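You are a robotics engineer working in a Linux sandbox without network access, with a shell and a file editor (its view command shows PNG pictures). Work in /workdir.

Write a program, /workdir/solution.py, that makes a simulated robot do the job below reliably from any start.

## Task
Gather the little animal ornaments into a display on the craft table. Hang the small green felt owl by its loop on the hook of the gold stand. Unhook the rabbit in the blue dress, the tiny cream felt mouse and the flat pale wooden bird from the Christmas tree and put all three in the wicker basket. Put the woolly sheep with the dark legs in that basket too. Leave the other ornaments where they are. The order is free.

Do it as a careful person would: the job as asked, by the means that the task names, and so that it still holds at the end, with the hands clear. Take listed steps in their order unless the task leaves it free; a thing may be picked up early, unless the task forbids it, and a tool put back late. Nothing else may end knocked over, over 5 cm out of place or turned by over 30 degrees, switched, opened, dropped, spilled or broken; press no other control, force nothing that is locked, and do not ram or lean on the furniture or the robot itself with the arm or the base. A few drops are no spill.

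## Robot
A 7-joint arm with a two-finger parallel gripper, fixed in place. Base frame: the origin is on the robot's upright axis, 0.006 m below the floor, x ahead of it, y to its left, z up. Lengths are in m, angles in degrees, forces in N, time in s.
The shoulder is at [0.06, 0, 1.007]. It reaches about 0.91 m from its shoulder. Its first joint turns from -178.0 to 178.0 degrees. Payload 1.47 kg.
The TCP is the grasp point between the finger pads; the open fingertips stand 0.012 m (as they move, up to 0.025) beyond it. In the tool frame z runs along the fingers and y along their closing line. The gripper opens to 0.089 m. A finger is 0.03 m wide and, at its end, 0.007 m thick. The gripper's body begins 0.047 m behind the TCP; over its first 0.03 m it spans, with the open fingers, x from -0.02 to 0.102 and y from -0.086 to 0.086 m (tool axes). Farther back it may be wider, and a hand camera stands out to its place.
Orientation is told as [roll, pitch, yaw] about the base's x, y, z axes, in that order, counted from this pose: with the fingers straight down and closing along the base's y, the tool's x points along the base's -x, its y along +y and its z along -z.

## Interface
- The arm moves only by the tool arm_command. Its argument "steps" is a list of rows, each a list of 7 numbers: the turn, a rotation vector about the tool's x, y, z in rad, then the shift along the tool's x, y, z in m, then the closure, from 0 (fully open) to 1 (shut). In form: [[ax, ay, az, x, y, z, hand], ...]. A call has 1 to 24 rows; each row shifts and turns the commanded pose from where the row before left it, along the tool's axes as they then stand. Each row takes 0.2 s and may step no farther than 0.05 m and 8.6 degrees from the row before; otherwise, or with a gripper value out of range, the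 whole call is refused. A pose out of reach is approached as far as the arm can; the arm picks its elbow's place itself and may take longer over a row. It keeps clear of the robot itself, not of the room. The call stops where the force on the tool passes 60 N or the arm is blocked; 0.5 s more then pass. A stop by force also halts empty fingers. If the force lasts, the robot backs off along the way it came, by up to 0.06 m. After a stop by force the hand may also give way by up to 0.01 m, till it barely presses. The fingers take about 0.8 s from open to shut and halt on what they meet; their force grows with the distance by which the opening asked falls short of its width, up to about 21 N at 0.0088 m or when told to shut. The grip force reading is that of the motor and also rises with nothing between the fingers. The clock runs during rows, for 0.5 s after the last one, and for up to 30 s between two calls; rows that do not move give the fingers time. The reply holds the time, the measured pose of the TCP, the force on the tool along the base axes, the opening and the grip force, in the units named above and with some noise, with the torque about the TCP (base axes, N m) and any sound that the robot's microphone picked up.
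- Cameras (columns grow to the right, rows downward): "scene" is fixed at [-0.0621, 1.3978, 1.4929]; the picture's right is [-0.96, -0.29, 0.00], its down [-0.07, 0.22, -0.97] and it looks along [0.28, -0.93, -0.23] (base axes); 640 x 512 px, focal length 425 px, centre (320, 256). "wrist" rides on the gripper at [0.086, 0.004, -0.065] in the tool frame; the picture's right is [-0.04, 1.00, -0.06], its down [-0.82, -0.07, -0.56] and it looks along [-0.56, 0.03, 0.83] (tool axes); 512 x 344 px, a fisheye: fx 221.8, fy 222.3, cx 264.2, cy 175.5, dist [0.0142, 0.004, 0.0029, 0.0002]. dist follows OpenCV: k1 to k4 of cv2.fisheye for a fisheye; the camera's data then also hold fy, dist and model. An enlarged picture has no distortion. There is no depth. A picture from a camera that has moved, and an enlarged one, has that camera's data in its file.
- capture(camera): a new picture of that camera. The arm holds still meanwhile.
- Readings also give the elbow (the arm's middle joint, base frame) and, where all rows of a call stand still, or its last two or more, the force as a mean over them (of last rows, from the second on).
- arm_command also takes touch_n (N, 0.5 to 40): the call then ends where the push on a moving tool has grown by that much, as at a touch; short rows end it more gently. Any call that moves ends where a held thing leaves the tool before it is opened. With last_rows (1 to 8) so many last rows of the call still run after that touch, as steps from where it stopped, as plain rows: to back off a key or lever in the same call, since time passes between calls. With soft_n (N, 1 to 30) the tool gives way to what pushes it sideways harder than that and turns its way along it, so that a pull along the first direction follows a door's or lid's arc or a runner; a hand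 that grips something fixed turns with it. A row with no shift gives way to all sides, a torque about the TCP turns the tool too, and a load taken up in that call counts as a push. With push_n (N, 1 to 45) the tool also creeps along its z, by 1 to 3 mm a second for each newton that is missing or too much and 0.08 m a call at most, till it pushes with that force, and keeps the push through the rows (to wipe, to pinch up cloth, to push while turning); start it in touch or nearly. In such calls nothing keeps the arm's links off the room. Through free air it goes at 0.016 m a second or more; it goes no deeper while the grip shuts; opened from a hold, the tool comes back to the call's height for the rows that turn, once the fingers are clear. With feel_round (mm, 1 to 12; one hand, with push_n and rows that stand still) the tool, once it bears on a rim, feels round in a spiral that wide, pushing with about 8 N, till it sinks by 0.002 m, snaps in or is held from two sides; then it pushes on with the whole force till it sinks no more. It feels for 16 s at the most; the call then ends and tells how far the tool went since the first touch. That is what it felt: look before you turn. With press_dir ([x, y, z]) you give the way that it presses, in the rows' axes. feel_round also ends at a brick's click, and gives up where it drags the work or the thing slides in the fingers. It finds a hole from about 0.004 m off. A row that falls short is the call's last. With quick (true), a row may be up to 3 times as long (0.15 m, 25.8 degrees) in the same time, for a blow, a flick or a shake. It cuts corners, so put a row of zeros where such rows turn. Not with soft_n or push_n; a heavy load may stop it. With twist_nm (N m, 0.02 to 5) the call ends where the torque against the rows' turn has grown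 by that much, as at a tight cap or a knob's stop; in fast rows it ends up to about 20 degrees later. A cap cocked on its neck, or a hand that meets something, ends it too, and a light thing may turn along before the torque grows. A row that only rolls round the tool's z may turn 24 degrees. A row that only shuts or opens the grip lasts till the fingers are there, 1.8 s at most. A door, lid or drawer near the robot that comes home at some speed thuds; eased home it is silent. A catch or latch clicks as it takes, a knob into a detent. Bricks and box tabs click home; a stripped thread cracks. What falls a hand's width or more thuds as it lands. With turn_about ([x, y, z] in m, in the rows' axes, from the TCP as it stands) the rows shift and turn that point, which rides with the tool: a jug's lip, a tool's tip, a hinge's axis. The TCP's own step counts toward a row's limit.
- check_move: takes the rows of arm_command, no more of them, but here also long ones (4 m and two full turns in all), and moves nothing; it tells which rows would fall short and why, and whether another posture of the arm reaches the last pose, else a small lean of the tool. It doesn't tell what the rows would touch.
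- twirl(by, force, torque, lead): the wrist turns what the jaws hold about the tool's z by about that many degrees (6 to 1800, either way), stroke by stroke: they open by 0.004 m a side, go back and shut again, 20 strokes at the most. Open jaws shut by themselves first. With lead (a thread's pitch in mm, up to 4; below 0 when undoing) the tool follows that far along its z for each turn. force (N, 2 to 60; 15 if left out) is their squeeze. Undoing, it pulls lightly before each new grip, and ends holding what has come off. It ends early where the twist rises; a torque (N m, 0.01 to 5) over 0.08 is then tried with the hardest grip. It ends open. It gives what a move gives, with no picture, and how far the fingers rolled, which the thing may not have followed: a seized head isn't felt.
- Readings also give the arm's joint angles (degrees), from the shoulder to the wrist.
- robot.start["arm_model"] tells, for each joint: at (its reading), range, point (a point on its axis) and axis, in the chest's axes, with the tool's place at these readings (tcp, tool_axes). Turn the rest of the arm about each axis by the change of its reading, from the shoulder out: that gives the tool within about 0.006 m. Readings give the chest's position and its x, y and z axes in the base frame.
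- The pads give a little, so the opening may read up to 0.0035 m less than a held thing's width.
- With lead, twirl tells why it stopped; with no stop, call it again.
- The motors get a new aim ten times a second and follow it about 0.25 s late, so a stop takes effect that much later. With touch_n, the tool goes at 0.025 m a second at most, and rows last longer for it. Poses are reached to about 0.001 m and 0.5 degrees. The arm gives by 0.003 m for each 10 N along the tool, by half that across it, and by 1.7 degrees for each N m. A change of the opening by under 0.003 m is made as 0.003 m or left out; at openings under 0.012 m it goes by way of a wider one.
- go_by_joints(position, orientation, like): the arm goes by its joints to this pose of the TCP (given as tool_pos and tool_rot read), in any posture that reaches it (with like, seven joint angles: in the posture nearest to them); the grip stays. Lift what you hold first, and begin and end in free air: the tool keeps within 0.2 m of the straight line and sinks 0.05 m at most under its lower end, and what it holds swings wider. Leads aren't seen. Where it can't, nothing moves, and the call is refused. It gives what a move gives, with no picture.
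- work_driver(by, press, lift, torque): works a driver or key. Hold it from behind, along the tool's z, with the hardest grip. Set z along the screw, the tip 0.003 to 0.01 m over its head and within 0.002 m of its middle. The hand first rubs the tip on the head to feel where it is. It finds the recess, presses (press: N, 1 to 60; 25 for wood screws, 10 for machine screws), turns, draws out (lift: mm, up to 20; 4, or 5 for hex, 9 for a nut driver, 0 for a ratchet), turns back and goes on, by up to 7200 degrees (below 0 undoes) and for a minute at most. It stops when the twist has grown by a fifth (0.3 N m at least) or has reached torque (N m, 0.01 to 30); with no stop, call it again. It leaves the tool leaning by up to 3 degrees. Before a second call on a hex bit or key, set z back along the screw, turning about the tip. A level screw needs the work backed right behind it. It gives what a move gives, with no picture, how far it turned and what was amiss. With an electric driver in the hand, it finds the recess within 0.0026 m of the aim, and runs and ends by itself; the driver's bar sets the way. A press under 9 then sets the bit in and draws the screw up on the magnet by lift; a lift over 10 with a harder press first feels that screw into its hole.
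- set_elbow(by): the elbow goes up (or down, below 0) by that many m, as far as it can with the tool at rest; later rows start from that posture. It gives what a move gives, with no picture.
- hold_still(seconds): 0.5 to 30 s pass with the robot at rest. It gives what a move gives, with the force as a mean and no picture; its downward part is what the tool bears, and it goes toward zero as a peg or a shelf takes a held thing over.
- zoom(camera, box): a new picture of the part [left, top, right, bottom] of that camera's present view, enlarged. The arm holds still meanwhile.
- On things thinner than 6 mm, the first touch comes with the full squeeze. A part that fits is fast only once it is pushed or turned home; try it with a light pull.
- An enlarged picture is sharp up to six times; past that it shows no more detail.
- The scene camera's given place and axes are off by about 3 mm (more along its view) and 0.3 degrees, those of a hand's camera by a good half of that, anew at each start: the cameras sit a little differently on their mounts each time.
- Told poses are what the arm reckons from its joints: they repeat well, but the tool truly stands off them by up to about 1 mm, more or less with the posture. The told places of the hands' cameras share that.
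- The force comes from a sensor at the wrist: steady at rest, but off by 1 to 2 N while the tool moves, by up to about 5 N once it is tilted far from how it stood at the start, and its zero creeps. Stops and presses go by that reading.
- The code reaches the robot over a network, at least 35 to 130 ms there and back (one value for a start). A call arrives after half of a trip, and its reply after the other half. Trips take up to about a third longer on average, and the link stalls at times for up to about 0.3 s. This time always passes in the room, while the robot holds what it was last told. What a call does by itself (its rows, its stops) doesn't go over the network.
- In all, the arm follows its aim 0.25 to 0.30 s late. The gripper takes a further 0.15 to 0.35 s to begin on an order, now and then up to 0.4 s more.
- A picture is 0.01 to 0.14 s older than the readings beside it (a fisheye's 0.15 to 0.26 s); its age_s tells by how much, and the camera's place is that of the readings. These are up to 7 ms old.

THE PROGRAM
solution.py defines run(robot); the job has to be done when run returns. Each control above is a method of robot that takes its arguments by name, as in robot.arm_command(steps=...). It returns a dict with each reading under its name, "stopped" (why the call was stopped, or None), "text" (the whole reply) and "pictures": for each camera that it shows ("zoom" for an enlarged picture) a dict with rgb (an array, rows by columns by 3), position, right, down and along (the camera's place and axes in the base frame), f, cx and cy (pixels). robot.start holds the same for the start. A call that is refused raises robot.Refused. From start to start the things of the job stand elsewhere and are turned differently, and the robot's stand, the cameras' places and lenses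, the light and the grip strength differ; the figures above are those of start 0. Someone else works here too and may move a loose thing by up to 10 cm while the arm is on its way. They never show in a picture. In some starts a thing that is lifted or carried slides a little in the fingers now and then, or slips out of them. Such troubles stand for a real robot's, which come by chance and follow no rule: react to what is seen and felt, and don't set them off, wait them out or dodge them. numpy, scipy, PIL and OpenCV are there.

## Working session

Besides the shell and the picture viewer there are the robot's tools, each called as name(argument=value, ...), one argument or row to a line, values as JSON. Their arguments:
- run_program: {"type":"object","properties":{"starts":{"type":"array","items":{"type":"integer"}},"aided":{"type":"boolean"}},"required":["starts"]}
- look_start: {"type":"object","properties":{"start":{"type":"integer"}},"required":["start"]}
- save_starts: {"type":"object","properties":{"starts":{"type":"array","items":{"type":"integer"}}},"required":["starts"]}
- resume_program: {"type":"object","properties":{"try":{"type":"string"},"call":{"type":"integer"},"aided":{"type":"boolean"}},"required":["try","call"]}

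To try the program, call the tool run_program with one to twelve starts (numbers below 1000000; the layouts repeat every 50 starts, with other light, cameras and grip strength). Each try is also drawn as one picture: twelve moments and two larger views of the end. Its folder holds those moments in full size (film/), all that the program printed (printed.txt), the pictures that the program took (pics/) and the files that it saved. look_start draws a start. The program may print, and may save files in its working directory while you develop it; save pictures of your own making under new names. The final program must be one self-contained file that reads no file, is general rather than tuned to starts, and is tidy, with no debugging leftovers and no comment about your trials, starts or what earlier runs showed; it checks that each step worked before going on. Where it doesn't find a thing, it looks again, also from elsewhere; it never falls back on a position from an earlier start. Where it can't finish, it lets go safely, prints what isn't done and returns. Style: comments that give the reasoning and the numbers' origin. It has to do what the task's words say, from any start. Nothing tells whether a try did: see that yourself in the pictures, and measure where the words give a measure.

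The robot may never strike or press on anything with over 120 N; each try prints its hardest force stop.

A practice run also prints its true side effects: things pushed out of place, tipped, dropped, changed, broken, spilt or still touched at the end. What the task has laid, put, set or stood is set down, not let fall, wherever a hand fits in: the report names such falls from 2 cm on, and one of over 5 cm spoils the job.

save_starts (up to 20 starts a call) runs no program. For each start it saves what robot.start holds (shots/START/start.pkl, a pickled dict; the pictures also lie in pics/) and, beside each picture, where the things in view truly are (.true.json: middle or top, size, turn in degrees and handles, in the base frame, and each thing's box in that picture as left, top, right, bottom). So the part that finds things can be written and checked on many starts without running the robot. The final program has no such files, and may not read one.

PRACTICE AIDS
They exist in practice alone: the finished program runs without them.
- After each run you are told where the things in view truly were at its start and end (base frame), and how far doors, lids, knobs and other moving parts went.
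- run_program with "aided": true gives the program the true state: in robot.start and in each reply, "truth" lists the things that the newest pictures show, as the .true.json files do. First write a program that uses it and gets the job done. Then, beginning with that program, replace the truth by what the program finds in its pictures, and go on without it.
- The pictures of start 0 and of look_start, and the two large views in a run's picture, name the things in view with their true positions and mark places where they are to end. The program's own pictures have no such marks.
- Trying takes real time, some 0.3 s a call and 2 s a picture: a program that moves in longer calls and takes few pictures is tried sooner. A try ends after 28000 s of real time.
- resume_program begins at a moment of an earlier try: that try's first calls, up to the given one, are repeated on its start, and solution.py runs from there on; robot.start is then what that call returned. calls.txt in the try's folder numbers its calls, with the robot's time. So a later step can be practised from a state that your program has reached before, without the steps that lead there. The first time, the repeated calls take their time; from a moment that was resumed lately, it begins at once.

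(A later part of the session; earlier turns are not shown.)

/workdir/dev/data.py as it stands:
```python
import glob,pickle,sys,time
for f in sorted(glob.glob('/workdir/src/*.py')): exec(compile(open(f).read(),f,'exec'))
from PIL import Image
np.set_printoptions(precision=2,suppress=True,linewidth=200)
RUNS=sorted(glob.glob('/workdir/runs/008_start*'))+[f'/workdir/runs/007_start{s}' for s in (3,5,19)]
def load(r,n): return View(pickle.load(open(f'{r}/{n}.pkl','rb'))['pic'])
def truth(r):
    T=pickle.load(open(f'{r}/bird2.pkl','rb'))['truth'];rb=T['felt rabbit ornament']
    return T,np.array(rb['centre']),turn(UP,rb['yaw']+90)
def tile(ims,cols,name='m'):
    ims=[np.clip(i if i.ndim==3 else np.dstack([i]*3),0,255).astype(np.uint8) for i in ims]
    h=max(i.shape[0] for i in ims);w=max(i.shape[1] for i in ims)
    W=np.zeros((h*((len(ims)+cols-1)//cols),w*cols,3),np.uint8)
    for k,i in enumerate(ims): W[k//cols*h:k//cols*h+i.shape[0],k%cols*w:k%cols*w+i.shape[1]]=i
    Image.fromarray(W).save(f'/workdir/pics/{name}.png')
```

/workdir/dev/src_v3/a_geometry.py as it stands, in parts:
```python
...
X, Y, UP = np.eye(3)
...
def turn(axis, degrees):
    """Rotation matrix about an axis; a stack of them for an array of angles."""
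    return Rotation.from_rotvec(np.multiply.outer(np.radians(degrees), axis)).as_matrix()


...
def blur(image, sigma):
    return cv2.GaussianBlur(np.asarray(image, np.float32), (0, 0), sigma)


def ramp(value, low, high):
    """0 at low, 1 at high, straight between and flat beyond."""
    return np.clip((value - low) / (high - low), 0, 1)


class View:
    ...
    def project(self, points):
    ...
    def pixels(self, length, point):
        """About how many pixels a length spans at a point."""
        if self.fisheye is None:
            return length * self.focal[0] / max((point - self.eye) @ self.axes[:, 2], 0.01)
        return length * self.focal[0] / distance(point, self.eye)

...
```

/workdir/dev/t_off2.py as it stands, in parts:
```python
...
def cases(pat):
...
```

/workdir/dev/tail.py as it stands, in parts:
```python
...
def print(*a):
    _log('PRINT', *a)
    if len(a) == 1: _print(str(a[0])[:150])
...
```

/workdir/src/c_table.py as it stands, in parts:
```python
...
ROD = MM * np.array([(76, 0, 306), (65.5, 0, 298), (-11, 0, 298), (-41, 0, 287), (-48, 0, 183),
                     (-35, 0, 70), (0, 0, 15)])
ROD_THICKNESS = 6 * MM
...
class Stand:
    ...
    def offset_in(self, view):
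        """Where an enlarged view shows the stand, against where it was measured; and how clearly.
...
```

```bash
cd /workdir && cat src/d_owl.py src/e_arm.py
```

```text
# ----------------------------------------------------------------------------
# Seeing a loop, on the table or in the hand
# ----------------------------------------------------------------------------


class LoopView(View):
    """A picture in which to look for cord.

    With an earlier view from the same fixed camera, only what has changed since is kept.
    """

    def __init__(self, picture, before=None):
        super().__init__(picture)
        self.marks = (self.tones() - (before.tones() if before else 0)) * [1, 2, 2]

    def cord(self, points, directions):
        """Evidence (0..1) for a line that differs from both its sides in the same way."""
        aside = CORD * unit(np.cross(points - self.eye, directions) + 1e-9)
        middle, left, right = (self.sample(self.marks, points + k * aside) for k in (0, 1, -1))
        return np.tanh(np.sqrt(((middle - left) * (middle - right)).sum(-1).clip(0)) / 0.4)


class Loop(NamedTuple):
    knot: np.ndarray
    axes: np.ndarray
    seen: np.ndarray  # how much of the cord each view shows

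    def moved(self, position, axes):
        """The loop in the base frame, if it was told in a frame with this pose."""
        return self._replace(knot=position + axes @ self.knot, axes=axes @ self.axes)

    def relative(self, position, axes):
        """The reverse of `moved`."""
        return self.moved(-axes.T @ position, axes.T)

    def centred(self):
        """The loop (in the tool's frame) once the pads have squared its animal up between them."""
        knot, up = self.knot * [1, 0, 1], unit(self.axes[:, 2] * [1, 0, 1])
        return self._replace(knot=knot, axes=np.column_stack([Y, np.cross(up, Y), up]))


def fit_loop(views, knot, axes, reach, tilts=(0,), rolls=(0,)):
    """A loop near a guess: within a reach (mm, along its own axes), tilted in its plane or rolled."""
    points, directions = along_polyline(LOOP, 3 * MM)

    def pose(rows):
        R = axes @ turn(X, rows[:, 3]) @ turn(Y, rows[:, 4]) @ turn(UP, rows[:, 5])
        return knot + (LOOP_MIDDLE + rows[:, :3]) @ axes.T - R @ LOOP_MIDDLE, R

    def seen(rows):
        knots, R = pose(rows)
        cord = placed(points, knots, R), placed(directions, 0 * knots, R)
        return np.array([view.cord(*cord).mean(1) for view in views])

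    def score(rows):
        # A slight pull to the guess settles what the pictures leave open. Lines beyond the reach
        # belong to the room.
        pull = 0.03 * np.linalg.norm(rows / [0.01, 0.01, 0.01, 30, 30, 90], axis=1)
        return seen(rows).mean(0) - pull - (np.abs(rows[:, :3]) / MM > np.add(reach, 0.5)).any(1)

    rows = grid(*(MM * np.arange(-far, far + 0.1, 1.5) for far in reach), tilts, [0], rolls)
    best, _ = climb(score, rows[np.argsort(-score(rows))[:30]], [1.5 * MM] * 3 + [6] * 3, rounds=14)
    (knot_found,), (axes_found,) = pose(best[None])
    return Loop(knot_found, axes_found, seen(best[None])[:, 0])


def lying_loop(views, thing):
    """The loop of a lying animal, on edge, flat or anywhere between."""
    on_edge = np.column_stack([heading(thing.yaw + 90), UP, heading(thing.yaw)])
    return fit_loop(views, thing.origin, on_edge, (6, 9, 6), rolls=np.arange(-90, 90, 15))


# ----------------------------------------------------------------------------
# The arm
# ----------------------------------------------------------------------------

SHOULDER = np.array([0.06, 0, 1.007])
FINGERS_DOWN = np.diag([-1.0, 1, -1])  # the pose from which the robot counts roll, pitch and yaw
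REACH = 0.63  # from shoulder to wrist; by the arm's model it is fully stretched at 0.649
WIDEST = 0.089
THINNEST = 2 * MM  # the bird's plate reads over twice that, empty fingers 0
TOUCH = 3.0  # N; the force reading is off by up to 2 N while the tool moves


class Trouble(Exception):
    """A step did not work; the text tells what was seen or felt."""


class Slipped(Trouble):
    """The thing that was carried is no longer between the pads."""


def polar(degrees, radius, height):
    return level(SHOULDER) + radius * heading(degrees) + height * UP


def azimuth(point):
    return bearing(point - SHOULDER)


def radial(point):
    return np.linalg.norm(level(point - SHOULDER), axis=-1)


def aim(yaw, pitch):
    """Tool axes for fingers that point along a bearing, pitched down, with the camera on top."""
    return turn(UP, yaw) @ turn(Y, pitch) @ np.column_stack([UP, -Y, X])


def fingertips(gap):
    """How far the fingertips stand beyond the TCP: they swing on 55 mm links."""
    return np.sqrt(0.055**2 - (gap / 2 - 0.009)**2) - 0.030


def stretch(position, axes):
    """How far the wrist gets from the shoulder: it sits 0.247 m behind the TCP and 0.076 m off the tool's axis."""
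    behind = position - 0.247 * axes[..., 2] - SHOULDER
    along = (behind * axes[..., 2]).sum(-1)
    return np.hypot(along, np.linalg.norm(np.cross(behind, axes[..., 2]), axis=-1) - 0.076)


def within_reach(position, axes, pivot=None):
    """The axes, with the fingers raised (outward, or about a pivot) as far as it takes to get there."""
    pivot = heading(azimuth(position) - 90) if pivot is None else pivot
    leaned = turn(pivot, np.arange(0, 50, 2)) @ axes
    return leaned[np.argmin(np.maximum(stretch(position, leaned), REACH))]


class Arm:
    """Checked moves and aimed pictures."""

    def __init__(self, robot):
        self.robot, self.closure = robot, 0.0
        self.carrying, self.hard_stops = False, 0
        self.way_out = []  # poses that lead back to free air, the nearest last
        self.lenses = {camera: self.picture(camera=camera) for camera in ("wrist", "scene")}
        self.note(robot.start)
        wrist = View(self.lenses["wrist"])
        self.camera = self.axes.T @ (wrist.eye - self.position)
        self.camera_axes = self.axes.T @ wrist.axes

    def call(self, control, **arguments):
        try:
            return getattr(self.robot, control)(**arguments)
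        except self.robot.Refused as refusal:
            raise Trouble(f"{control} was refused: {refusal}") from None

    def note(self, reply):
        """Take over a reply's readings; tell why the call stopped, if it did."""
        self.position = np.array(reply["tool_pos"])
        self.axes = Rotation.from_euler("xyz", reply["tool_rot"], degrees=True).as_matrix() @ FINGERS_DOWN
        self.gap, self.joints = reply["finger_gap"], np.array(reply["joint angles"])
        self.force = np.array(reply["ft_force"])
        if self.carrying and self.gap < THINNEST:
            self.carrying = False
            raise Slipped("it slipped from the fingers")
        return reply["stopped"] or ""

    def follow(self, path, axes, step, touch):
        """Go along path(0..1) while turning to the axes. False if a touch ended the move."""
        spin = Rotation.from_matrix(self.axes.T @ axes).as_rotvec()
        longest = max(distance(path(t), path(t + 0.05)) for t in np.arange(0, 0.99, 0.05)) / 0.05
        count = int(np.ceil(max(longest / step, angle_between(self.axes, axes) / 8, 1)))
        rows = []
        for i in range(count):
            now = self.axes @ Rotation.from_rotvec(spin * i / count).as_matrix()
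            shift = now.T @ (path((i + 1) / count) - path(i / count))
            rows.append([*(spin / count).tolist(), *shift.tolist(), self.closure])
        options = {"touch_n": touch} if touch else {}
        for first in range(0, count, 24):
            stopped = self.note(self.call("arm_command", steps=rows[first:first + 24], **options))
            if "as much as was asked" in stopped:
                return False
            if "left the tool" in stopped:
                # Once the fingers have followed up, their gap tells whether it is gone or has only slid.
                self.wait(1)
                done = min(np.linspace(0, 1, 101), key=lambda t: distance(path(t), self.position))
                miss = self.position - path(done)
                return self.follow(lambda t: path(done + t * (1 - done)) + (1 - t) * miss, axes, step, touch)
            if stopped:
                self.hard_stops += 1
                raise Trouble(stopped)
        # A pose out of reach does not count as a stop. A twig's pull alone holds the arm back by less.
        if distance(self.position, path(1)) > 0.015 or angle_between(self.axes, axes) > 5:
            raise Trouble("the arm fell short of a pose")
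        return True

    def move(self, position, axes=None, step=0.04, touch=None):
        """Go in a straight line."""
        start = self.position
        return self.follow(lambda t: start + t * (position - start), self.axes if axes is None else axes,
                           step, touch)

    def feel(self, position, axes=None):
        """Go slowly in a straight line; False if the tool touched something on the way."""
        return self.move(position, axes, step=5 * MM, touch=TOUCH)

    def stroke(self, shift):
        """Go slowly sideways, with the fingertips kept lightly on what they touch."""
        row = [0, 0, 0, *(self.axes.T @ shift / 24).tolist(), self.closure]
        self.note(self.call("arm_command", steps=[row] * 24, push_n=TOUCH))

    def swing(self, position, axes):
        """Go on an arc about the shoulder, which keeps the wrist away from the robot's body."""
        start, end = (np.array([azimuth(p), radial(p), p[2]]) for p in (self.position, position))
        self.follow(lambda t: polar(*(start + t * (end - start))), within_reach(position, axes), 0.04, None)

    def mark_way_out(self):
        self.way_out.append((self.position, self.axes))

    def back_out(self, keep=0):
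        """Go back through the marked poses, all but the first few."""
        while len(self.way_out) > keep:
            self.move(*self.way_out.pop(), step=0.012)

    def grip(self, gap):
        self.carrying = False
        self.closure = float(np.clip(1 - gap / WIDEST, 0, 1))
        self.note(self.call("arm_command", steps=[[0] * 6 + [self.closure]] * 3))

    def take(self):
        """Shut the fingers fully: plush keeps giving, and would work loose from any fixed opening."""
        self.grip(0)
        self.wait(0.5)
        if self.gap < THINNEST:
            raise Trouble("the fingers shut on nothing")
        self.carrying = True

    def let_go(self, gap):
        """Open in stages, so that the squeezed felt does not spring away."""
        for stage in np.linspace(self.gap, gap, 4)[1:]:
            self.grip(stage)

    def wait(self, seconds):
        self.note(self.call("hold_still", seconds=seconds))

    def straighten(self):
        """Bring the elbow up over the shoulder with the tool at rest; long moves let it drift aside."""
        angles = Rotation.from_matrix(self.axes @ FINGERS_DOWN).as_euler("xyz", degrees=True)
        self.note(self.call("go_by_joints", position=self.position.tolist(), orientation=angles.tolist(),
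                            like=[azimuth(self.position), -5, 0, 85, 0, 100, 0]))

    def place_camera(self, eye, axes):
        self.swing(eye - axes @ self.camera, axes)

    def picture(self, box=None, camera="wrist"):
        if box is None:
            return self.call("capture", camera=camera)["pictures"][camera]
        return self.call("zoom", camera=camera, box=[int(edge) for edge in box])["pictures"]["zoom"]

    def close_up(self, point, radius, camera="wrist"):
        """An enlarged picture of what lies within a radius of a point."""
        lens = View(self.lenses[camera])
        if camera == "wrist":
            lens.eye, lens.axes = self.position + self.axes @ self.camera, self.axes @ self.camera_axes
        half = min(lens.pixels(radius, point), 110)  # wider boxes come out with too little detail
        middle = np.clip(lens.project(point), half, lens.size - half)
        return self.picture([*(middle - half), *(middle + half)], camera)
```

```bash
cd /workdir && cat src/f_room.py
```

```text
# ----------------------------------------------------------------------------
# Room for the hand
# ----------------------------------------------------------------------------

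BASKET_FLOOR, BASKET_RIM = 8 * MM, 0.10  # over the table
BASE_HALVES, RIM_HALVES = np.array([[0.112, 0.075], [0.137, 0.1]])  # its outer half length and half width


class Animal(NamedTuple):
    """All in mm, as measured on the things."""
    grip: float  # how far from the knot the pads take it
    width: float  # between the pads, unsqueezed
    span: float  # at its widest, as it lies on the table
    balls: list  # its shape, as (place along its length from the knot, radius), from feet to loop


ANIMALS = {
    "sheep": Animal(20, 50, 50, [(-42, 15), (-20, 22), (15, 15)]),
    "mouse": Animal(25, 18, 25, [(-25, 10), (-5, 7), (17, 15)]),
    "bird": Animal(14, 10, 60, [(-19, 22), (17, 16)]),
    "rabbit": Animal(31, 30, 30, [(-118, 10), (-88, 21), (-63, 17), (-33, 12), (-13, 9), (17, 16)]),
    "owl": Animal(26, 30, 30, [(-28, 22), (17, 16)]),
}


def hand_outline(gap):
    """Corners of the fingers, knuckles, body and camera in the tool's frame."""
    knuckles = 0.055 + 0.35 * gap
    return np.vstack([grid([-0.015, 0.015], [-gap / 2 - 0.008, gap / 2 + 0.008], [fingertips(gap)]),
                      grid([-0.02, 0.02], [-knuckles, 0, knuckles], [-0.03, -0.055, -0.077]),
                      grid([-0.04, 0.04], [-0.06, 0, 0.06], [-0.07]),
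                      grid([0.05, 0.075, 0.102], [-0.035, 0.035], [-0.047, -0.077])])


def hand_depth(axes, gap):
    """How far the hand reaches down under the TCP."""
    return -(axes[..., 2, :] @ hand_outline(gap).T).min(-1)


def outside_box(points, halves, corner=0.025):
    """The level distance from a box with rounded corners; negative inside it."""
    beyond = np.abs(points[..., :2]) - halves + corner
    return np.linalg.norm(beyond.clip(0), axis=-1) + beyond.max(-1).clip(None, 0) - corner


def room_in_basket(points):
    """How far points (in the basket's frame) are from its sloping wall, taken a few percent small."""
    halves = [0.095, 0.060] + np.clip(points[..., 2:] / BASKET_RIM, 0, 1) * [0.022, 0.020]
    return np.maximum(-outside_box(points, halves), points[..., 2] - BASKET_RIM)


def room_around_basket(points):
    """The same from outside. The wall is at its widest 15 mm under the top of the plaited rim."""
    halves = BASE_HALVES + ramp(points[..., 2:], 0, BASKET_RIM - 0.015) * (RIM_HALVES - BASE_HALVES)
    return np.maximum(outside_box(points, halves), points[..., 2] - BASKET_RIM)


def basket_frame(basket, table):
    return level(basket.middle) + table * UP, turn(UP, basket.yaw)


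def beside_basket(point, basket):
    """How far a point lies outside the basket's rim, and the way that leads away from the wall."""
    points = (point + MM * np.eye(4, 3, -1) - basket.middle) @ turn(UP, basket.yaw)
    gaps = outside_box(points, RIM_HALVES, corner=0.06)
    return gaps[0], (gaps[1:] - gaps[0]) / MM


def way_up(place, basket):
    """The way from a place on the table to free air, for each metre of rise: the basket's wall leans out."""
    gap, away = beside_basket(place, basket)
    return UP + 0.4 * ramp(gap, 0.1, 0.05) * away


def table_grip(place, yaws, gap, basket, foot):
    """Tool axes for a place on the table, and the room that basket, stand and reach leave them.

    They keep as near to straight down as they can, and to one of the yaws, each given with its cost.
    """
    rows = grid(list(yaws), np.arange(-45, 46, 15), np.arange(-40, 41, 10), np.arange(-14, 15, 7))
    yaw = rows[:, 0] + rows[:, 1]
    axes = aim(yaw, 90 + rows[:, 2]) @ turn(X, rows[:, 3])
    places = place + hand_depth(axes, gap)[:, None] * UP
    hand = placed(hand_outline(gap), places, axes)
    origin, R = basket_frame(basket, place[2])
    wrists = level(places - 0.25 * axes[..., 2] - foot.middle)
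    room = np.min([room_around_basket((hand - origin) @ R).min(1),
                   np.linalg.norm(level(hand - foot.middle), axis=-1).min(1) - 0.055,  # the stand's foot
                   np.linalg.norm(wrists, axis=-1) - 0.14,  # its hook
                   wrists @ heading(azimuth(foot.middle) + 90) + 0.11,  # the twigs beyond the table's end
                   REACH + 0.012 - stretch(places + 0.05 * UP, axes)], 0)
    cost = ([yaws[wanted] for wanted in rows[:, 0]] + np.abs(rows[:, 1:]) @ [0.2, 0.1, 0.3]
            + 0.01 * np.abs(wrap(yaw - azimuth(place))))
    best = np.argmax((np.minimum(room, 0.008) + 10 * np.minimum(room, 0)) / MM - cost)
    return axes[best], room[best]


def free_spots(basket, table, taken, balls, gap):
    """Three unlike tool poses that lay a thing on the basket's floor, clear of the wall and of what is taken."""
    rows = grid(np.arange(-0.07, 0.071, 0.01), np.arange(-0.04, 0.041, 0.01), [0, 90, 180, 270], [0, 12, 24])
    # The wrist rolls freely for a good quarter turn to either side.
    rows = rows[np.abs(wrap(basket.yaw + rows[:, 2] - azimuth(basket.middle))) <= 100]
    axes = aim(rows[:, 2], 90 - rows[:, 3])
    places = level(rows[:, :3]) + (BASKET_FLOOR + hand_depth(axes, gap))[:, None] * UP
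    offsets, radii = balls.T
    middles = placed(np.outer(offsets, X) + [0, 0, 0.008], places, axes)
    origin, R = basket_frame(basket, table)
    room = np.min([room_in_basket(placed(hand_outline(gap), places, axes)).min(1),
                   (room_in_basket(middles) - radii).min(1) + 4 * MM,
                   REACH + 0.012 - stretch(origin + places @ R.T + BASKET_RIM * UP, R @ axes)], 0)
    covered = np.linalg.norm(middles[:, :, None, :2] - taken[:, :2], axis=-1) < radii[:, None] + 8 * MM
    # Room for the hand comes first. Small things go outward, to leave the middle to the long rabbit.
    merit = (np.minimum(room, 0.012) / MM - 0.15 * covered.any(1).sum(1) - 0.005 * rows[:, 3]**2
             + np.abs(middles[:, :-1, :2].mean(1)) @ [40, 30])
    chosen = best_apart(np.hstack([places, middles[:, 0]]), merit, 0.025, 3)
    return [(origin + R @ places[i], R @ axes[i]) for i in chosen]


def taken_floor(view, basket, table):
    """The points of the basket's floor (in its frame) where something brighter and greyer than wicker lies."""
    points = grid(np.arange(-0.11, 0.111, 5 * MM), np.arange(-0.07, 0.071, 5 * MM), [BASKET_FLOOR + 0.01])
    origin, R = basket_frame(basket, table)
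    pale = view.sample(view.tones(1.5) @ [1, -1, -2], origin + points @ R.T)
    return points[pale > np.median(pale) + 0.45]  # the weave varies by half as much


def bareness(views, place):
    """The share of bare wood within 5 cm of a place on the table."""
    points = place + grid(*[np.arange(-0.05, 0.051, 5 * MM)] * 2, [0])
    return np.max([view.sample(view.wood, points) for view in views], 0).mean()


def bare_spot(view, table, foot):
    """The place with the most bare wood around it, within easy reach and two hand's widths from the stand."""
    places = table_places(table, 0.01)
    bare = view.sample(blur(view.wood, 2), places) > 0.8
    spots = places[bare & (radial(places) < 0.68) & (np.linalg.norm(places - foot.middle, axis=1) > 0.2)]
    if not len(spots):
        raise Trouble("no bare spot was seen on the table")
    return spots[np.argmax(KDTree(places[~bare]).query(spots)[0])]
```

```bash
cd /workdir && cat src/g_job.py | head -330
```

```text
# ----------------------------------------------------------------------------
# The job
# ----------------------------------------------------------------------------

# The least scores at which a thing counts as found in a close look.
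LYING_LIKENESS = {"sheep": 0.47, "owl": 0.53, "mouse": 0.52, "bird": 0.55, "rabbit": 0.68, "basket": 0.45,
                  "foot": 0.57}
HANGING_LIKENESS = {"mouse": 0.45, "bird": 0.74, "rabbit": 0.5}


class Job:
    def __init__(self, robot):
        self.arm = Arm(robot)
        self.at_tree = False
        self.table = None  # its height
        self.table_end = 15.0  # the bearing of its right end; until it is seen, where to look for it
        self.table_views, self.tree_views = [], []
        self.table_surveys = self.tree_surveys = 0
        self.basket = self.foot = None
        self.tree = None  # the middle of what was pictured of it
        self.lying = {"sheep", "owl"}  # the animals that are neither on the tree nor in their places
        self.taken = np.zeros((0, 3))  # the parts of the basket's floor that they cover

    # Getting about

    def unwind(self):
        """Leave the start pose, rolling the wrist toward the middle of its range."""
        arm = self.arm
        way = -np.sign(arm.joints[6])
        arm.move(arm.position + 0.3 * (self.hub() - arm.position), arm.axes @ turn(UP, 20 * way))
        arm.move(self.hub(), arm.axes @ turn(UP, 90 * way))

    def hub(self):
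        """Free air over the table's near edge, higher than the stand."""
        return polar(self.table_end + 25, 0.42, 1.22)

    def pass_gate(self):
        """Beside the tree there is room to turn the hand between level and down."""
        self.arm.swing(polar(self.table_end, 0.36, 1.5), aim(self.table_end, 10))

    def face_tree(self, degrees):
        """With the arm folded, the fingers stay a hand's length short of the twigs."""
        self.at_tree = True
        self.arm.swing(polar(degrees, 0.31, 1.51), aim(degrees, 0))

    def to_table(self):
        arm = self.arm
        arm.back_out()
        if self.at_tree:
            self.face_tree(azimuth(arm.position))
            self.pass_gate()
            self.at_tree = False
        arm.swing(self.hub(), aim(azimuth(self.hub()), 90))
        arm.straighten()

    def to_tree(self, degrees):
        if not self.at_tree:
            self.to_table()
            self.pass_gate()
        self.face_tree(degrees)

    # Finding things on the table

    def get_bearings(self):
        """Find the gold stand, which marks the table's end toward the tree."""
        self.unwind()
        for aside in (0, 30, -30):
            self.to_table()
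            self.arm.swing(self.hub(), aim(azimuth(self.hub()) + aside, 60))
            # A table's usual height is near enough for a bearing.
            foot = lying_candidates([TableView(self.arm.picture())], "foot", 0.75)[0]
            if foot.likeness > LYING_LIKENESS["foot"]:
                self.table_end = azimuth(foot.middle) - 8
                return
        raise Trouble("the table with the stand was not seen")

    def survey_table(self):
        """Picture the table from four places, other ones each time."""
        arm = self.arm
        self.to_table()
        start = self.table_end + (0, 20, 8)[self.table_surveys % 3]
        self.table_surveys += 1
        views = []
        for degrees, radius, height in ((40, 0.47, 1.25), (30, 0.35, 1.15), (15, 0.47, 1.25), (5, 0.35, 1.15)):
            arm.swing(polar(start + degrees, radius, height), aim(start + degrees, 60))
            views.append(TableView(arm.picture()))
        self.table_views, self.table = views, self.table or table_height(views)
        self.basket, self.foot = (lying_candidates(views, kind, self.table)[0] for kind in ("basket", "foot"))

    def find(self, name, look):
        """The result of a close look; if there is none, that of another after a new survey."""
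        for again in (not self.table_views, True):
            if again:
                self.survey_table()
            found = look()
            if found is not None:
                return found
        raise Trouble(f"the {name} was not seen on the table")

    def look_at_animal(self, kind):
        """An animal on the table and its loop, each of its likeliest places seen from two sides."""
        for guess in lying_candidates(self.table_views, kind, self.table)[:3]:
            gap, away = beside_basket(guess.middle, self.basket)
            if gap < -0.03:
                continue
            over, pictures = guess.middle + 0.11 * ramp(gap, 0.07, 0) * away, []  # to see past the rim
            # The hand stays nearer to the robot than the stand is, unless it passes well beside it.
            out = azimuth(over)
            limit = 0.72 if out > azimuth(self.foot.middle) + 18 else radial(self.foot.middle) - 0.15
            over = polar(out, min(radial(over), limit), self.table + 0.24)
            for aside in (0.07, -0.04):
                self.arm.place_camera(over + aside * heading(out + 90), aim(out, 72))
                pictures.append(self.arm.close_up(guess.middle, 0.12))
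            views = [TableView(picture) for picture in pictures]
            middle = lying_candidates(views, kind, self.table, guess.middle)[0].middle
            fits = {other: fit_lying(views, other, middle) for other in self.lying | {kind}}
            margins = {other: fit[0].likeness - LYING_LIKENESS[other] for other, fit in fits.items()}
            if margins[kind] >= max(0, *margins.values()) and beside_basket(middle, self.basket)[0] > -0.03:
                # A body looks much the same from either end; its loop tells which is the head.
                ways = [(fit, lying_loop([LoopView(picture) for picture in pictures], fit)) for fit in fits[kind]]
                return max(ways, key=lambda way: way[0].likeness + way[1].seen.mean())
        return None

    def look_at_basket(self):
        """Measure the basket anew, and tell which parts of its floor are taken."""
        place = self.basket.middle
        for _ in range(3):
            # From straight above, the outline is the rim. The hand leans aside, out of the way.
            self.arm.place_camera(polar(azimuth(place), radial(place) + 0.03, self.table + 0.34),
                                  aim(azimuth(place), 75) @ turn(X, 30))
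            view = TableView(self.arm.picture())
            basket = lying_candidates([view], "basket", self.table, place)[0]
            if basket.likeness < 0.25:
                break
            if distance(level(basket.middle), level(place)) < 0.03 and basket.likeness > LYING_LIKENESS["basket"]:
                # Its two ends look alike; keep calling the same one its front.
                self.basket = basket._replace(yaw=self.basket.yaw + wrap(basket.yaw - self.basket.yaw, 180))
                return taken_floor(view, self.basket, self.table)
            place = basket.middle
        return None

    def look_at_stand(self):
        foot = level(self.foot.middle) + self.table * UP
        views, out, top = [], azimuth(foot), foot + ROD[1, 2] * UP
        for aside, up in ((-0.04, 0.17), (0.05, 0.22), (0.14, 0.17)):
            self.arm.place_camera(top - 0.2 * heading(out) + aside * heading(out + 90) + up * UP,
                                  aim(out - 100 * aside, 40))
            views.append(TableView(self.arm.close_up(top, 0.13)))
        stand = Stand(views, foot)
        return stand if stand.score > 0.7 else None

    # Taking and laying down

    def roll_over(self, thing, height):
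        """Roll or drag an animal sideways under the shut fingertips, toward the barer part of the table."""
        arm, place = self.arm, level(thing.middle) + self.table * UP
        way = max(thing.yaw - 90, thing.yaw + 90, key=lambda a: bareness(self.table_views, place + 0.07 * heading(a)))
        place -= 6 * MM * heading(way)
        axes, _ = table_grip(place, {way: 0, way + 180: 0, way + 90: 10, way - 90: 10}, 0, self.basket, self.foot)
        pressed = place + (hand_depth(axes, 0) + height / 2) * UP
        arm.grip(0)
        arm.swing(pressed + 0.12 * way_up(place, self.basket), axes)
        arm.mark_way_out()
        arm.feel(pressed, axes)
        if arm.position[2] > pressed[2] + height:
            raise Trouble("the hand met something on its way down")
        arm.stroke(0.035 * heading(way))
        arm.move(arm.position + 0.02 * UP, step=3 * MM)
        arm.back_out()

    def ready_to_take(self, kind, opening):
        """Find an animal, and roll it until it lies fit to be taken. Give it, its loop and the grip's pose."""
        for _ in range(7):
            self.arm.closure = 0.0
            thing, loop = self.find(kind, lambda: self.look_at_animal(kind))
            along = heading(thing.yaw)
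            place = thing.middle + along * (along @ (thing.origin - thing.middle) - ANIMALS[kind].grip * MM)
            place[2] -= PATTERNS[kind].height
            # The owl's loop should be on the camera's side, which is up when it is hung. It has to
            # stand on edge, too, to end up open to the hook, which comes from the side.
            yaws = {thing.yaw: 0, thing.yaw + 180: 25 if kind == "owl" else 0}
            axes, room = table_grip(place, yaws, opening, self.basket, self.foot)
            if room > 0 and (kind != "owl" or abs(loop.axes[2, 0]) < 0.5):
                return thing, loop, place + hand_depth(axes, opening) * UP, axes
            self.roll_over(thing, 2 * PATTERNS[kind].height)
        raise Trouble("it could not be brought to lie fit to be taken")

    def pick_up(self, kind):
        """Lift an animal off the table; give its loop in the tool's frame."""
        arm, opening = self.arm, ANIMALS[kind].span * MM + 0.028
        thing, loop, down, axes = self.ready_to_take(kind, opening)
        arm.closure = 1 - opening / WIDEST
        back = way_up(down, self.basket)
        arm.swing(down + 0.12 * back, axes)
        if beside_basket(thing.middle, self.basket)[0] > 0.05:
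            last_look = fit_lying([TableView(arm.close_up(thing.middle, 0.1))], kind, thing.middle)[0]
            if distance(last_look.middle, thing.middle) > 0.01 or last_look.likeness < 0.6 * thing.likeness:
                raise Trouble("it no longer lies where it was seen")
        arm.mark_way_out()
        clear = arm.feel(down + 0.05 * back, axes)
        arm.mark_way_out()
        if not clear or arm.feel(down - 0.015 * back) or arm.position[2] > down[2] + 0.012:
            raise Trouble("the fingers did not meet the table where it was seen")
        self.table = arm.position[2] - hand_depth(axes, opening)
        # The fingertips come forward as they shut.
        arm.move(level(arm.position) + (self.table + hand_depth(axes, 0.025) + 1.5 * MM) * UP)
        loop = loop.relative(arm.position, arm.axes)
        arm.take()
        arm.back_out()
        return loop

    def lay_in_basket(self, kind, way_round):
        """Lower the hand onto a free part of the basket's floor, and open it there."""
        arm, animal = self.arm, ANIMALS[kind]
        balls = MM * (np.array(animal.balls) + [animal.grip, 0]) * [way_round, 1]
        opening = max(animal.width * MM, arm.gap) + 0.011
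        for choice in range(3):
            place, axes = free_spots(self.basket, self.table, self.taken, balls, opening)[choice]
            arm.swing(place + 0.15 * UP, axes)
            arm.mark_way_out()
            if arm.feel(place + BASKET_RIM * UP, axes):
                arm.mark_way_out()
                arm.feel(place - 6 * MM * UP)
            # It may come to rest on the other animals; a touch any higher is the wall or the rim.
            if arm.position[2] < place[2] + 0.04:
                break
            arm.back_out()
            self.find("basket", self.look_at_basket)
        else:
            raise Trouble("the hand could not get down into the basket")
        arm.move(arm.position + 3 * MM * UP)  # fingers that bear on the floor would drag the basket along
        arm.let_go(opening)
        arm.back_out()
        arm.grip(0)
        if arm.gap > THINNEST:
            raise Trouble("it clings to the fingers")
        arm.closure = 0.0

    def check_basket(self):
        """Make sure that something lies in the basket that was not there before."""
        now = self.find("basket", self.look_at_basket)
        new = [point for point in now if not (np.linalg.norm(self.taken - point, axis=1) < 8 * MM).any()]
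        print("taken", len(self.taken), len(now), len(new))
        if len(new) < 8:  # a third of what the mouse covers
            raise Trouble("it was not seen in the basket")
        self.taken = now

    def set_down(self):
        """Open the hand on a bare part of the table, for whatever may still be in it."""
        arm = self.arm
        arm.swing(self.hub(), aim(azimuth(self.hub()), 60))
        place = bare_spot(TableView(arm.picture()), self.table, self.foot)
        axes, _ = table_grip(place, {azimuth(place) + 90: 0, azimuth(place) - 90: 0}, 0.06, self.basket, self.foot)
        arm.swing(place + 0.17 * UP, axes)
        arm.mark_way_out()
        arm.feel(place)
        arm.let_go(0.06)
        self.to_table()

    # The tree

    def survey_tree(self):
        """Picture the tree's near side from four places, other ones each time."""
        arm, degrees = self.arm, self.table_end - 55
        for _ in range(3):
            self.to_tree(degrees)
            seen = foliage_bearing(View(arm.picture()))
            degrees = degrees - 20 if seen is None else seen
        up = (0, -0.04, 0.03)[self.tree_surveys % 3]
        self.tree_surveys += 1
        views = []
        for aside, height in ((0.0, 1.54), (-0.06, 1.48), (-0.12, 1.56), (-0.17, 1.5)):
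            arm.swing(polar(degrees, 0.29, height + up) + aside * heading(degrees + 90),
                      aim(degrees - 150 * aside - 8, 0))
            views.append(TreeView(arm.picture([140, 0, 390, 250])))
        self.tree_views, self.tree = views, polar(degrees - 5, 0.56, 1.52)

    def find_hanging(self, kind):
        """An ornament on the tree, each of its likeliest places seen from three sides."""
        arm, depth = self.arm, -outline_samples(kind)[0][:, 1].min()
        for again in (not self.tree_views, True):
            if again:
                self.survey_tree()
            for guess in hanging_candidates(self.tree_views, kind, self.tree)[:2]:
                if guess.body < 0.8 * HANGING_LIKENESS[kind]:
                    continue
                out, views = azimuth(guess.knot), []
                self.to_tree(out)
                for aside, up in ((0.04, 0.0), (-0.03, 0.06), (-0.1, 0.0)):
                    arm.place_camera(guess.knot - 0.18 * heading(out) + aside * heading(out + 90) + up * UP,
                                     aim(out - 120 * aside, 0))
                    views.append(TreeView(arm.close_up(guess.knot + (0.005 - 0.45 * depth) * UP, 0.045 + 0.45 * depth)))
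                thing = Hanging(views, kind, guess.knot, 8 * MM)
                if thing.body > HANGING_LIKENESS[kind] and thing.loop > 0.25:
                    return thing
        return None

    def unhook(self, thing):
        """Take an ornament by its body and draw its loop off over the twig's end."""
        arm, animal, out = self.arm, ANIMALS[thing.kind], azimuth(thing.knot)
        inward = out + wrap(thing.loop_yaw - out, 180)
        # Along the twig the way is clear of other twigs; the wrist follows that as far as it can.
        yaw = np.clip(inward, out - 40, out + 40)
        if thing.kind == "bird":
            yaw += 0.4 * wrap(thing.plate_yaw + 90 - yaw, 180)  # it turns on its twig for the rest
        place = thing.knot - animal.grip * MM * UP - 8 * MM * heading(yaw)
        # Lifted so far, the loop has the twig at its widest part.
        lift = 13 * MM * UP
        axes = within_reach(place + lift, aim(yaw, 0), pivot=heading(yaw - 90))
        opening = {"mouse": 0.045, "bird": 0.055, "rabbit": 0.055}[thing.kind]
        arm.closure = 1 - opening / WIDEST
        arm.move(place - 0.09 * heading(yaw), axes)
        arm.mark_way_out()
        arm.wait(0.5)
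        at_rest = arm.force
        if not arm.feel(place) and distance(arm.position, place) > 5 * MM:
            raise Trouble("the hand met a twig")
        try:
            arm.take()
            arm.move(place + lift, step=4 * MM)
            if not self.draw(place + lift, -heading(inward), at_rest):
                arm.feel(place + lift)
                raise Trouble("its loop did not come off the twig")
        except Trouble:
            arm.let_go(opening)
            raise
        arm.way_out.clear()
```

```bash
cd /workdir && cat src/g_job.py | tail -n +331; cat build.sh; cat dev/tail.py
```

```text
    def draw(self, start, along, at_rest):
        """Follow a twig outward in short steps, steering away from any rub. False if the way stays barred."""
        arm, goal = self.arm, start
        for _ in range(35):
            push = arm.force - at_rest
            aside = push - (push @ along) * along
            if np.linalg.norm(aside) > 1.2:  # N, four times the noise at rest
                goal, along = goal + 2.5 * MM * unit(aside), unit(along + 0.08 * unit(aside))
            if np.linalg.norm(push) < TOUCH:
                goal = goal + 6 * MM * along
            arm.move(goal, step=4 * MM)
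            # The twigs end within 6 cm of the loops.
            if distance(goal, start) > 0.085 and distance(arm.force, at_rest) < 2:
                return True
        return False

    # The owl

    def hang_owl(self):
        """Pick the owl up, thread its loop over the hook, and let it hang."""
        arm = self.arm
        stand = self.find("stand", self.look_at_stand)
        out, seat = azimuth(stand.tip), stand.bend - 0.012 * stand.out

        # The hand's camera sees the loop edge on. The fixed one sees its face, but sits less true
        # on its mount, so it is aligned on the stand first.
        backdrop = TableView(arm.close_up(stand.tip, 0.08, "scene"))
        offset, clarity = stand.offset_in(backdrop)
        print("scene", offset, clarity)

        def views(middle):
            wrist = LoopView(arm.close_up(middle, 0.045))
            if clarity < 0.5:
                return [wrist]
            scene = LoopView(arm.close_up(stand.tip, 0.08, "scene"), backdrop)
            scene.eye -= offset
            return [wrist, scene]

        def measured():
            guess = loop.centred().moved(arm.position, arm.axes)
            fit = fit_loop(views(guess.knot + guess.axes @ LOOP_MIDDLE), guess.knot, guess.axes, (3, 15, 15),
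                           tilts=np.arange(-36, 37, 12))
            if fit.seen.max() < 0.4:
                raise Trouble("the loop was not seen in the hand")
            return fit.relative(arm.position, arm.axes)

        def holding(point):
            """The tool pose that squares the loop to the hook, with its middle at a point."""
            # With the fingers any more level, the wrist would hang as low as the basket's rim.
            rows = grid(np.arange(-35, 36), np.arange(8, 25))
            R = aim(out + rows[:, 0], rows[:, 1])
            square = np.abs(R @ loop.axes[:, 0] @ stand.out) + R @ loop.axes[:, 2] @ UP
            R = R[np.argmax(square + 0.3 * R[:, :, 2] @ heading(out))]
            return point - R @ (loop.knot + loop.axes @ LOOP_MIDDLE), R

        loop = self.pick_up("owl")
        if abs(loop.axes[1, 2]) > 0.4 or (aim(0, 16) @ loop.axes)[2, 2] < 0.8:
            raise Trouble("it has to be taken anew where there is more room")
        loop = loop.centred()
        place, axes = holding(stand.tip + 0.025 * stand.out)
        # The wrist bends over from down to level only while it stays in the arm's plane.
        arm.swing(polar(out, radial(place) - 0.2, self.table + 0.16), aim(out, 80))
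        arm.straighten()
        arm.mark_way_out()
        arm.swing(polar(out, radial(place) - 0.15, place[2]), aim(out, 8))
        arm.mark_way_out()
        arm.move(place - 0.08 * axes[:, 2], axes)
        arm.mark_way_out()
        if not arm.feel(place):
            raise Trouble("the hand met something on its way to the hook")

        for _ in range(3):
            loop = measured()
            for point in stand.tip + 0.02 * stand.out, stand.tip + 0.004 * stand.out, stand.bend + 2 * MM * UP, seat:
                arm.mark_way_out()
                if not arm.feel(*holding(point)):
                    break
            else:
                loop = measured()
                now = loop.moved(arm.position, arm.axes)
                miss = now.axes.T @ (seat - now.knot) - LOOP_MIDDLE
                shift, match = stand.offset_in(TableView(arm.close_up(seat, 0.045)))
                print("threaded", miss, shift, match)
                if match < 0.4 or np.linalg.norm(shift) > 0.01:
                    raise Trouble("the hook is no longer where it was seen")
                if np.linalg.norm(miss[1:]) < 0.01:
                    break
            arm.back_out(keep=3)
        else:
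            raise Trouble("the loop did not go over the hook")

        arm.feel(arm.position + seat - now.knot - 26 * MM * now.axes[:, 2])
        del arm.way_out[2:]
        arm.let_go(0.055)
        arm.move(arm.position - 0.1 * arm.axes[:, 2], step=0.012)
        hanging = fit_loop(views(seat - 0.012 * UP), seat - 0.03 * UP, turn(UP, stand.yaw), (15, 4.5, 4.5),
                           rolls=np.arange(-60, 61, 15))
        if hanging.seen.mean() < 0.35:
            raise Trouble("it was not seen on the hook after letting go")

    # The whole

    def put_in_basket(self, kind):
        """Bring an animal to the basket from wherever it is now."""
        thing = None if kind in self.lying else self.find_hanging(kind)
        if thing:
            self.unhook(thing)
            self.lying.add(kind)
        if self.at_tree:
            self.to_table()
        way_round = 1
        try:
            self.find("basket", self.look_at_basket)
            if not thing:
                way_round = np.sign(self.pick_up(kind).axes[0, 2])
            self.lay_in_basket(kind, way_round)
        except Slipped as slip:
            # What has left the pads may still hang in the fingers' links, so they open in the basket.
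            print(f"The {kind}: {slip}.")
            self.arm.back_out()
            self.lay_in_basket(kind, way_round)
        self.check_basket()

    def recover(self):
        """Get back to the hub with open fingers."""
        for _ in range(3):
            try:
                self.to_table()
                if self.arm.closure == 1:
                    self.set_down()
                return
            except Trouble as trouble:
                print(f"On the way back: {trouble}.")
        raise Trouble("the arm could not get back over the table")

    def attempt(self, kind):
        """Bring one animal to its place, beginning anew with fresh pictures after any trouble."""
        for _ in range(5):
            try:
                if kind == "owl":
                    self.hang_owl()
                else:
                    self.put_in_basket(kind)
                self.lying.discard(kind)
                return True
            except Trouble as trouble:
                print(f"The {kind}: {trouble}.")
            self.recover()
            self.table_views = []
            if self.arm.hard_stops > 2:
                raise Trouble("the arm keeps meeting things that were not seen")
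        return False


def run(robot):
    undone = list(ANIMALS)
    try:
        job = Job(robot)
        job.get_bearings()
        job.survey_table()
        # The owl comes last, so that nothing shakes the stand once it hangs.
        for kind in ANIMALS:
            if job.attempt(kind):
                undone.remove(kind)
        job.recover()
    except Trouble as trouble:
        print(f"Stopped: {trouble}.")
    print(f"Not done: the {', the '.join(undone)}." if undone else "All five animals are in their places.")
cd /workdir; cat src/*.py > solution.py; [ "$1" = final ] || cat dev/tail.py $2 >> solution.py; python3 -c "import solution"; wc -l solution.py


# ---- development only ----
import sys as _sys, pickle as _pickle, traceback as _tb
np.set_printoptions(precision=3, suppress=True, linewidth=200)
_T = {}
_NAMES = dict(owl='felt owl ornament', sheep='felt sheep ornament', basket='wicker basket', foot='ornament display stand', mouse='felt mouse ornament', rabbit='felt rabbit ornament', bird='wooden bird ornament')
class _Spy:
    def __init__(s, robot):
        s.r = robot; s.start = robot.start; s.Refused = robot.Refused; s.n = 0; s.see(robot.start)
    def see(s, r):
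        t = r.get('truth')
        if r.get('tool_pos') is not None: s.last = r
        for x in (t['things'] if isinstance(t, dict) else t or []): _T[x['name']] = x
    def __getattr__(s, name):
        def call(**kw):
            s.n += 1
            st = [f for f in _tb.extract_stack() if f.name not in ('call', 'wait', 'back_out', 'let_go', 'follow', 'move', 'feel', 'swing', 'grip', 'picture', 'close_up', 'place_camera', '<lambda>', '<dictcomp>', '<listcomp>')][-1]
            r = getattr(s.r, name)(**kw); s.see(r)
            if name in ('capture', 'zoom'):
                pic = r['pictures']['zoom' if name == 'zoom' else kw['camera']]
                _pickle.dump(dict(pic=pic, truth=_T, p=s.last['tool_pos'], rot=s.last['tool_rot'], gap=s.last['finger_gap']), open(f"{s.n:03d}_{st.name}_{kw['camera'][0]}.pkl", 'wb'))
            else:
                extra = [l for l in r['text'].split('\n') if l.split(':')[0] not in ('t', 'tool_pos', 'tool_rot', 'ft_force', 'ft_torque', 'finger_gap', 'grip_force', 'joint angles', 'elbow', 'chest position', 'chest axes', 'mean force', "joints allow a turn about the tool's z of")]
                _log(s.n, f'{st.name}:{st.lineno}', 't%.0f' % r['t'], np.array(r['tool_pos']), np.array(r['joint angles']).round().astype(int), np.array(r['ft_force']).round(1), r['finger_gap'], r['grip_force'], *[e.replace('the force on the tool changed by as much as was asked', 'TOUCH') for e in extra])
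            return r
        return call
def _log(*a): _print(*a, file=_LOG)
_print = print
def print(*a):
    _log('PRINT', *a)
    if len(a) == 1: _print(str(a[0])[:150])
def _watch(cls):
    init = cls.__init__
    def wrapped(self, *a, **k):
        init(self, *a, **k)
        if not any(f.name.endswith('_candidates') for f in _tb.extract_stack()): _show(self)
    cls.__init__ = wrapped
def _show(f, tag=''): _log('   FIT', type(f).__name__, tag, *[f'{k}={round(float(v), 2) if isinstance(v, (float, np.floating)) else v}' for k, v in (f._asdict() if hasattr(f, '_asdict') else vars(f)).items() if np.size(v) <= 3 and not isinstance(v, list)])
for _n in ('Hanging', 'Stand'):
    if _n in globals(): _watch(globals()[_n])
def _cands(fn):
    def wrapped_candidates(*a, **k):
        c = fn(*a, **k)
        for f in c[:2]: _show(f, f'{a[1] if isinstance(a[1], str) else "far"}/{len(a[0])}')
        return c
    return wrapped_candidates
lying_candidates = _cands(lying_candidates); hanging_candidates = _cands(hanging_candidates)
def _fits(fn):
    def wrapped(*a, **k):
        c = fn(*a, **k)
        if not any(f.name.endswith('_candidates') for f in _tb.extract_stack()):
            _show(*((c[0], f'fit:{a[1]}/{len(a[0])}') if isinstance(c, list) else (c, _tb.extract_stack()[-2].name)))
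        return c
    return wrapped
fit_lying = _fits(fit_lying); fit_loop = _fits(fit_loop)
_run = run
def run(robot):
    global _LOG
    _LOG = open('log.txt', 'w', buffering=1)
    try: _run(_Spy(robot))
    except Exception: _log(_tb.format_exc()); _print(_tb.format_exc()[-300:])
```

```bash
cd /workdir/dev && cat t_off2.py; cat ed.py; cat pk.py; ls; ls ../runs | tail -40
```

```text
from data import *
import re
def cases(pat):
  for r in sorted(glob.glob('/workdir/runs/'+pat)):
    L=open(r+'/log.txt').read().split('\n');n=0
    for l in L:
        if re.match(r'\d+ ',l): n=int(l.split()[0])
        if 'FIT Stand' in l:
            f=glob.glob(r+f'/{n+2:03d}_hang_owl_s.pkl')
            if not f: continue
            s=Stand.__new__(Stand);s.foot,s.out,s.tip,s.bend=[np.array(x.split(),float) for x in re.findall(r'\[(.*?)\]',l)];s.yaw=float(re.search(r'yaw=(\S+)',l)[1])
            yield r[-12:],s,TableView(pickle.load(open(f[0],'rb'))['pic']);break
if __name__=='__main__':
  ims=[]
  for name,s,view in cases('0[23][2-5]_start*[05]5'):
        width = view.pixels(ROD_THICKNESS, s.tip)
        corners = view.project(s.foot + ROD @ turn(UP, s.yaw).T)
        rod = cv2.polylines(np.zeros_like(view.gold), [np.int32(corners)], False, 1, round(width))
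        gold = ramp(view.gold - np.median(view.gold), 0.1, 0.4)
        print(name,s.offset_in(view),width)
        ims+=[view.rgb,np.dstack([gold,rod,rod])*255]
  tile(ims,2)
def sub(f,*pairs):
    p='/workdir/src/'+f+'.py';s=open(p).read()
    for a,b in zip(pairs[::2],pairs[1::2]):
        assert s.count(a)==1,(s.count(a),a)
        s=s.replace(a,b)
    open(p,'w').write(s)
from data import *
# usage: pk.py cols size globs...
ims=[];n=int(sys.argv[2])
for g in sys.argv[3:]:
    for f in sorted(glob.glob('/workdir/runs/'+g+'*.pkl')):
        im=np.array(pickle.load(open(f,'rb'))['pic']['rgb'])
        k=n/max(im.shape[:2]);im=cv2.resize(im,None,fx=k,fy=k,interpolation=cv2.INTER_AREA)
        cv2.putText(im,f.split('_start')[1][:-4],(2,12),0,0.42,(255,255,0),1);ims.append(im)
tile(ims,int(sys.argv[1]))
data.py
ed.py
ex1.py
ex2.py
ex3.py
ex4.py
kin.py
lg.sh
lib.py
mont.py
pk.py
rect.py
src_v1
src_v2
src_v3
t_area.py
t_area2.py
t_close.py
t_close2.py
t_end.py
t_false.py
t_floor.py
t_hang.py
t_hang2.py
t_hang3.py
t_hang4.py
t_hook.py
t_hook2.py
t_hue.py
t_loop.py
t_lost.py
t_lost2.py
t_moved.py
t_new.py
t_off.py
t_off2.py
t_over.py
t_paper.py
t_ref.py
t_sieve.py
t_sieve2.py
t_stats.py
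t_tab0.py
t_tab1.py
t_tab2.py
t_tab3.py
t_tab4.py
t_thread.py
t_tree.py
t_unhook.py
t_wrist.py
tail.py
tri1.py
tri2.py
x1.py
x10.py
x2.py
x3.py
x4.py
x5.py
x6.py
x7.py
x8.py
x9.py
027_start117
027_start119
028_start117
029_start107
029_start111
029_start116
029_start118
029_start120
029_start122
030_start117
031_start102
031_start103
031_start105
031_start107
031_start108
031_start110
031_start111
031_start112
031_start116
031_start117
031_start118
031_start119
032_start153
032_start157
032_start160
032_start161
032_start168
032_start169
033_start152
033_start153
033_start157
033_start161
033_start166
033_start168
034_start153
034_start155
034_start158
034_start162
034_start166
034_start168
```

```bash
cd /workdir/dev && cat data.py; cat > t_off3.py <<'E'
from t_off2 import *
def off(self, view, lo=0.1, hi=0.4):
    width = view.pixels(ROD_THICKNESS, self.tip)
    margin = round(3 * width)
    corners = view.project(self.foot + ROD @ turn(UP, self.yaw).T) + margin
    rod = cv2.polylines(np.pad(0 * view.gold, margin), [np.int32(corners)], False, 1, round(width))
    gold = ramp(view.gold - np.median(view.gold), lo, hi)
    rod, gold = (blur(image, 0.2 * width) - blur(image, width) for image in (rod, gold))
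    _, clarity, _, corner = cv2.minMaxLoc(cv2.matchTemplate(rod, gold, cv2.TM_CCORR_NORMED))
    return view.axes[:, :2] @ np.subtract(margin, corner) * ROD_THICKNESS / width, clarity
np.set_printoptions(precision=1,suppress=True)
A=[]
for name,s,v in cases('0[123]*'):
    r=[s.offset_in(v),off(s,v),off(s,v,0.05,0.25)]
    row=np.array([[*(v.axes[:,:2].T@o*1000),c*100] for o,c in r]);A.append(row)
    if np.ptp(row[:,:2],axis=0).max()>2 or row[:,2].min()<55: print(name,*row)
A=np.array(A);print(len(A),A.mean(0),A.std(0),A.min(0),sep='\n')
E
python3 t_off3.py 2>&1 | tail -40
```

```text
import glob,pickle,sys,time
for f in sorted(glob.glob('/workdir/src/*.py')): exec(compile(open(f).read(),f,'exec'))
from PIL import Image
np.set_printoptions(precision=2,suppress=True,linewidth=200)
RUNS=sorted(glob.glob('/workdir/runs/008_start*'))+[f'/workdir/runs/007_start{s}' for s in (3,5,19)]
def load(r,n): return View(pickle.load(open(f'{r}/{n}.pkl','rb'))['pic'])
def truth(r):
    T=pickle.load(open(f'{r}/bird2.pkl','rb'))['truth'];rb=T['felt rabbit ornament']
    return T,np.array(rb['centre']),turn(UP,rb['yaw']+90)
def tile(ims,cols,name='m'):
    ims=[np.clip(i if i.ndim==3 else np.dstack([i]*3),0,255).astype(np.uint8) for i in ims]
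    h=max(i.shape[0] for i in ims);w=max(i.shape[1] for i in ims)
    W=np.zeros((h*((len(ims)+cols-1)//cols),w*cols,3),np.uint8)
    for k,i in enumerate(ims): W[k//cols*h:k//cols*h+i.shape[0],k%cols*w:k%cols*w+i.shape[1]]=i
    Image.fromarray(W).save(f'/workdir/pics/{name}.png')
/011_start21 [12.4  0.3 82.7] [ 9.3 -2.2 72.9] [ 9.3 -2.5 62.3]
s/017_start9 [ 5.5  4.3 84. ] [ 5.5  4.3 85.4] [ 5.2  1.5 70.9]
/021_start62 [ 1.2 -1.9 87.8] [ 1.2 -1.6 87.7] [ 0.9 -3.7 74.8]
/023_start55 [ 6.3 -3.1 96.1] [ 3.8 -1.9 92.5] [ 4.1 -2.2 88.2]
025_start111 [ 2.8  4.9 85.8] [ 2.8  4.3 85.2] [ 2.5  2.5 69.8]
031_start111 [ 2.8  2.8 83.6] [ 2.8  2.2 83.3] [ 2.5  0.3 67.9]
032_start157 [-2.8 -3.2 80.6] [-3.5 -7.  80.8] [-3.2 -4.4 66.2]
032_start168 [-0.3 -7.3 65.6] [-0.3 -7.3 46.6] [-0.  -7.6 38.6]
033_start152 [ 2.8 -7.5 84.2] [ 2.8 -8.1 86. ] [ 3.1 -5.6 79.3]
033_start168 [ 5.2 -4.3 72.9] [ 5.5 -4.  57.5] [ 5.5 -4.3 46.4]
034_start155 [ 3.7 23.6 79.3] [ 0.3 -3.4 81.6] [ 0.  -5.6 73.7]
034_start166 [-2.2 -0.3 97.7] [-4.4 -1.2 92.4] [-4.4 -1.2 91.8]
034_start168 [ 6.1 -4.3 74.7] [ 6.1 -4.3 59.5] [ 6.5 -4.3 47.5]
65
[[ 1.6 -1.2 84.6]
 [ 1.4 -1.7 84.3]
 [ 1.3 -1.8 76.8]]
[[ 4.1  5.8  7.3]
 [ 3.8  4.9  8.2]
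 [ 3.8  4.9 10.1]]
[[ -5.9 -12.1  65.6]
 [ -5.6 -12.4  46.6]
 [ -5.6 -11.8  38.6]]
```

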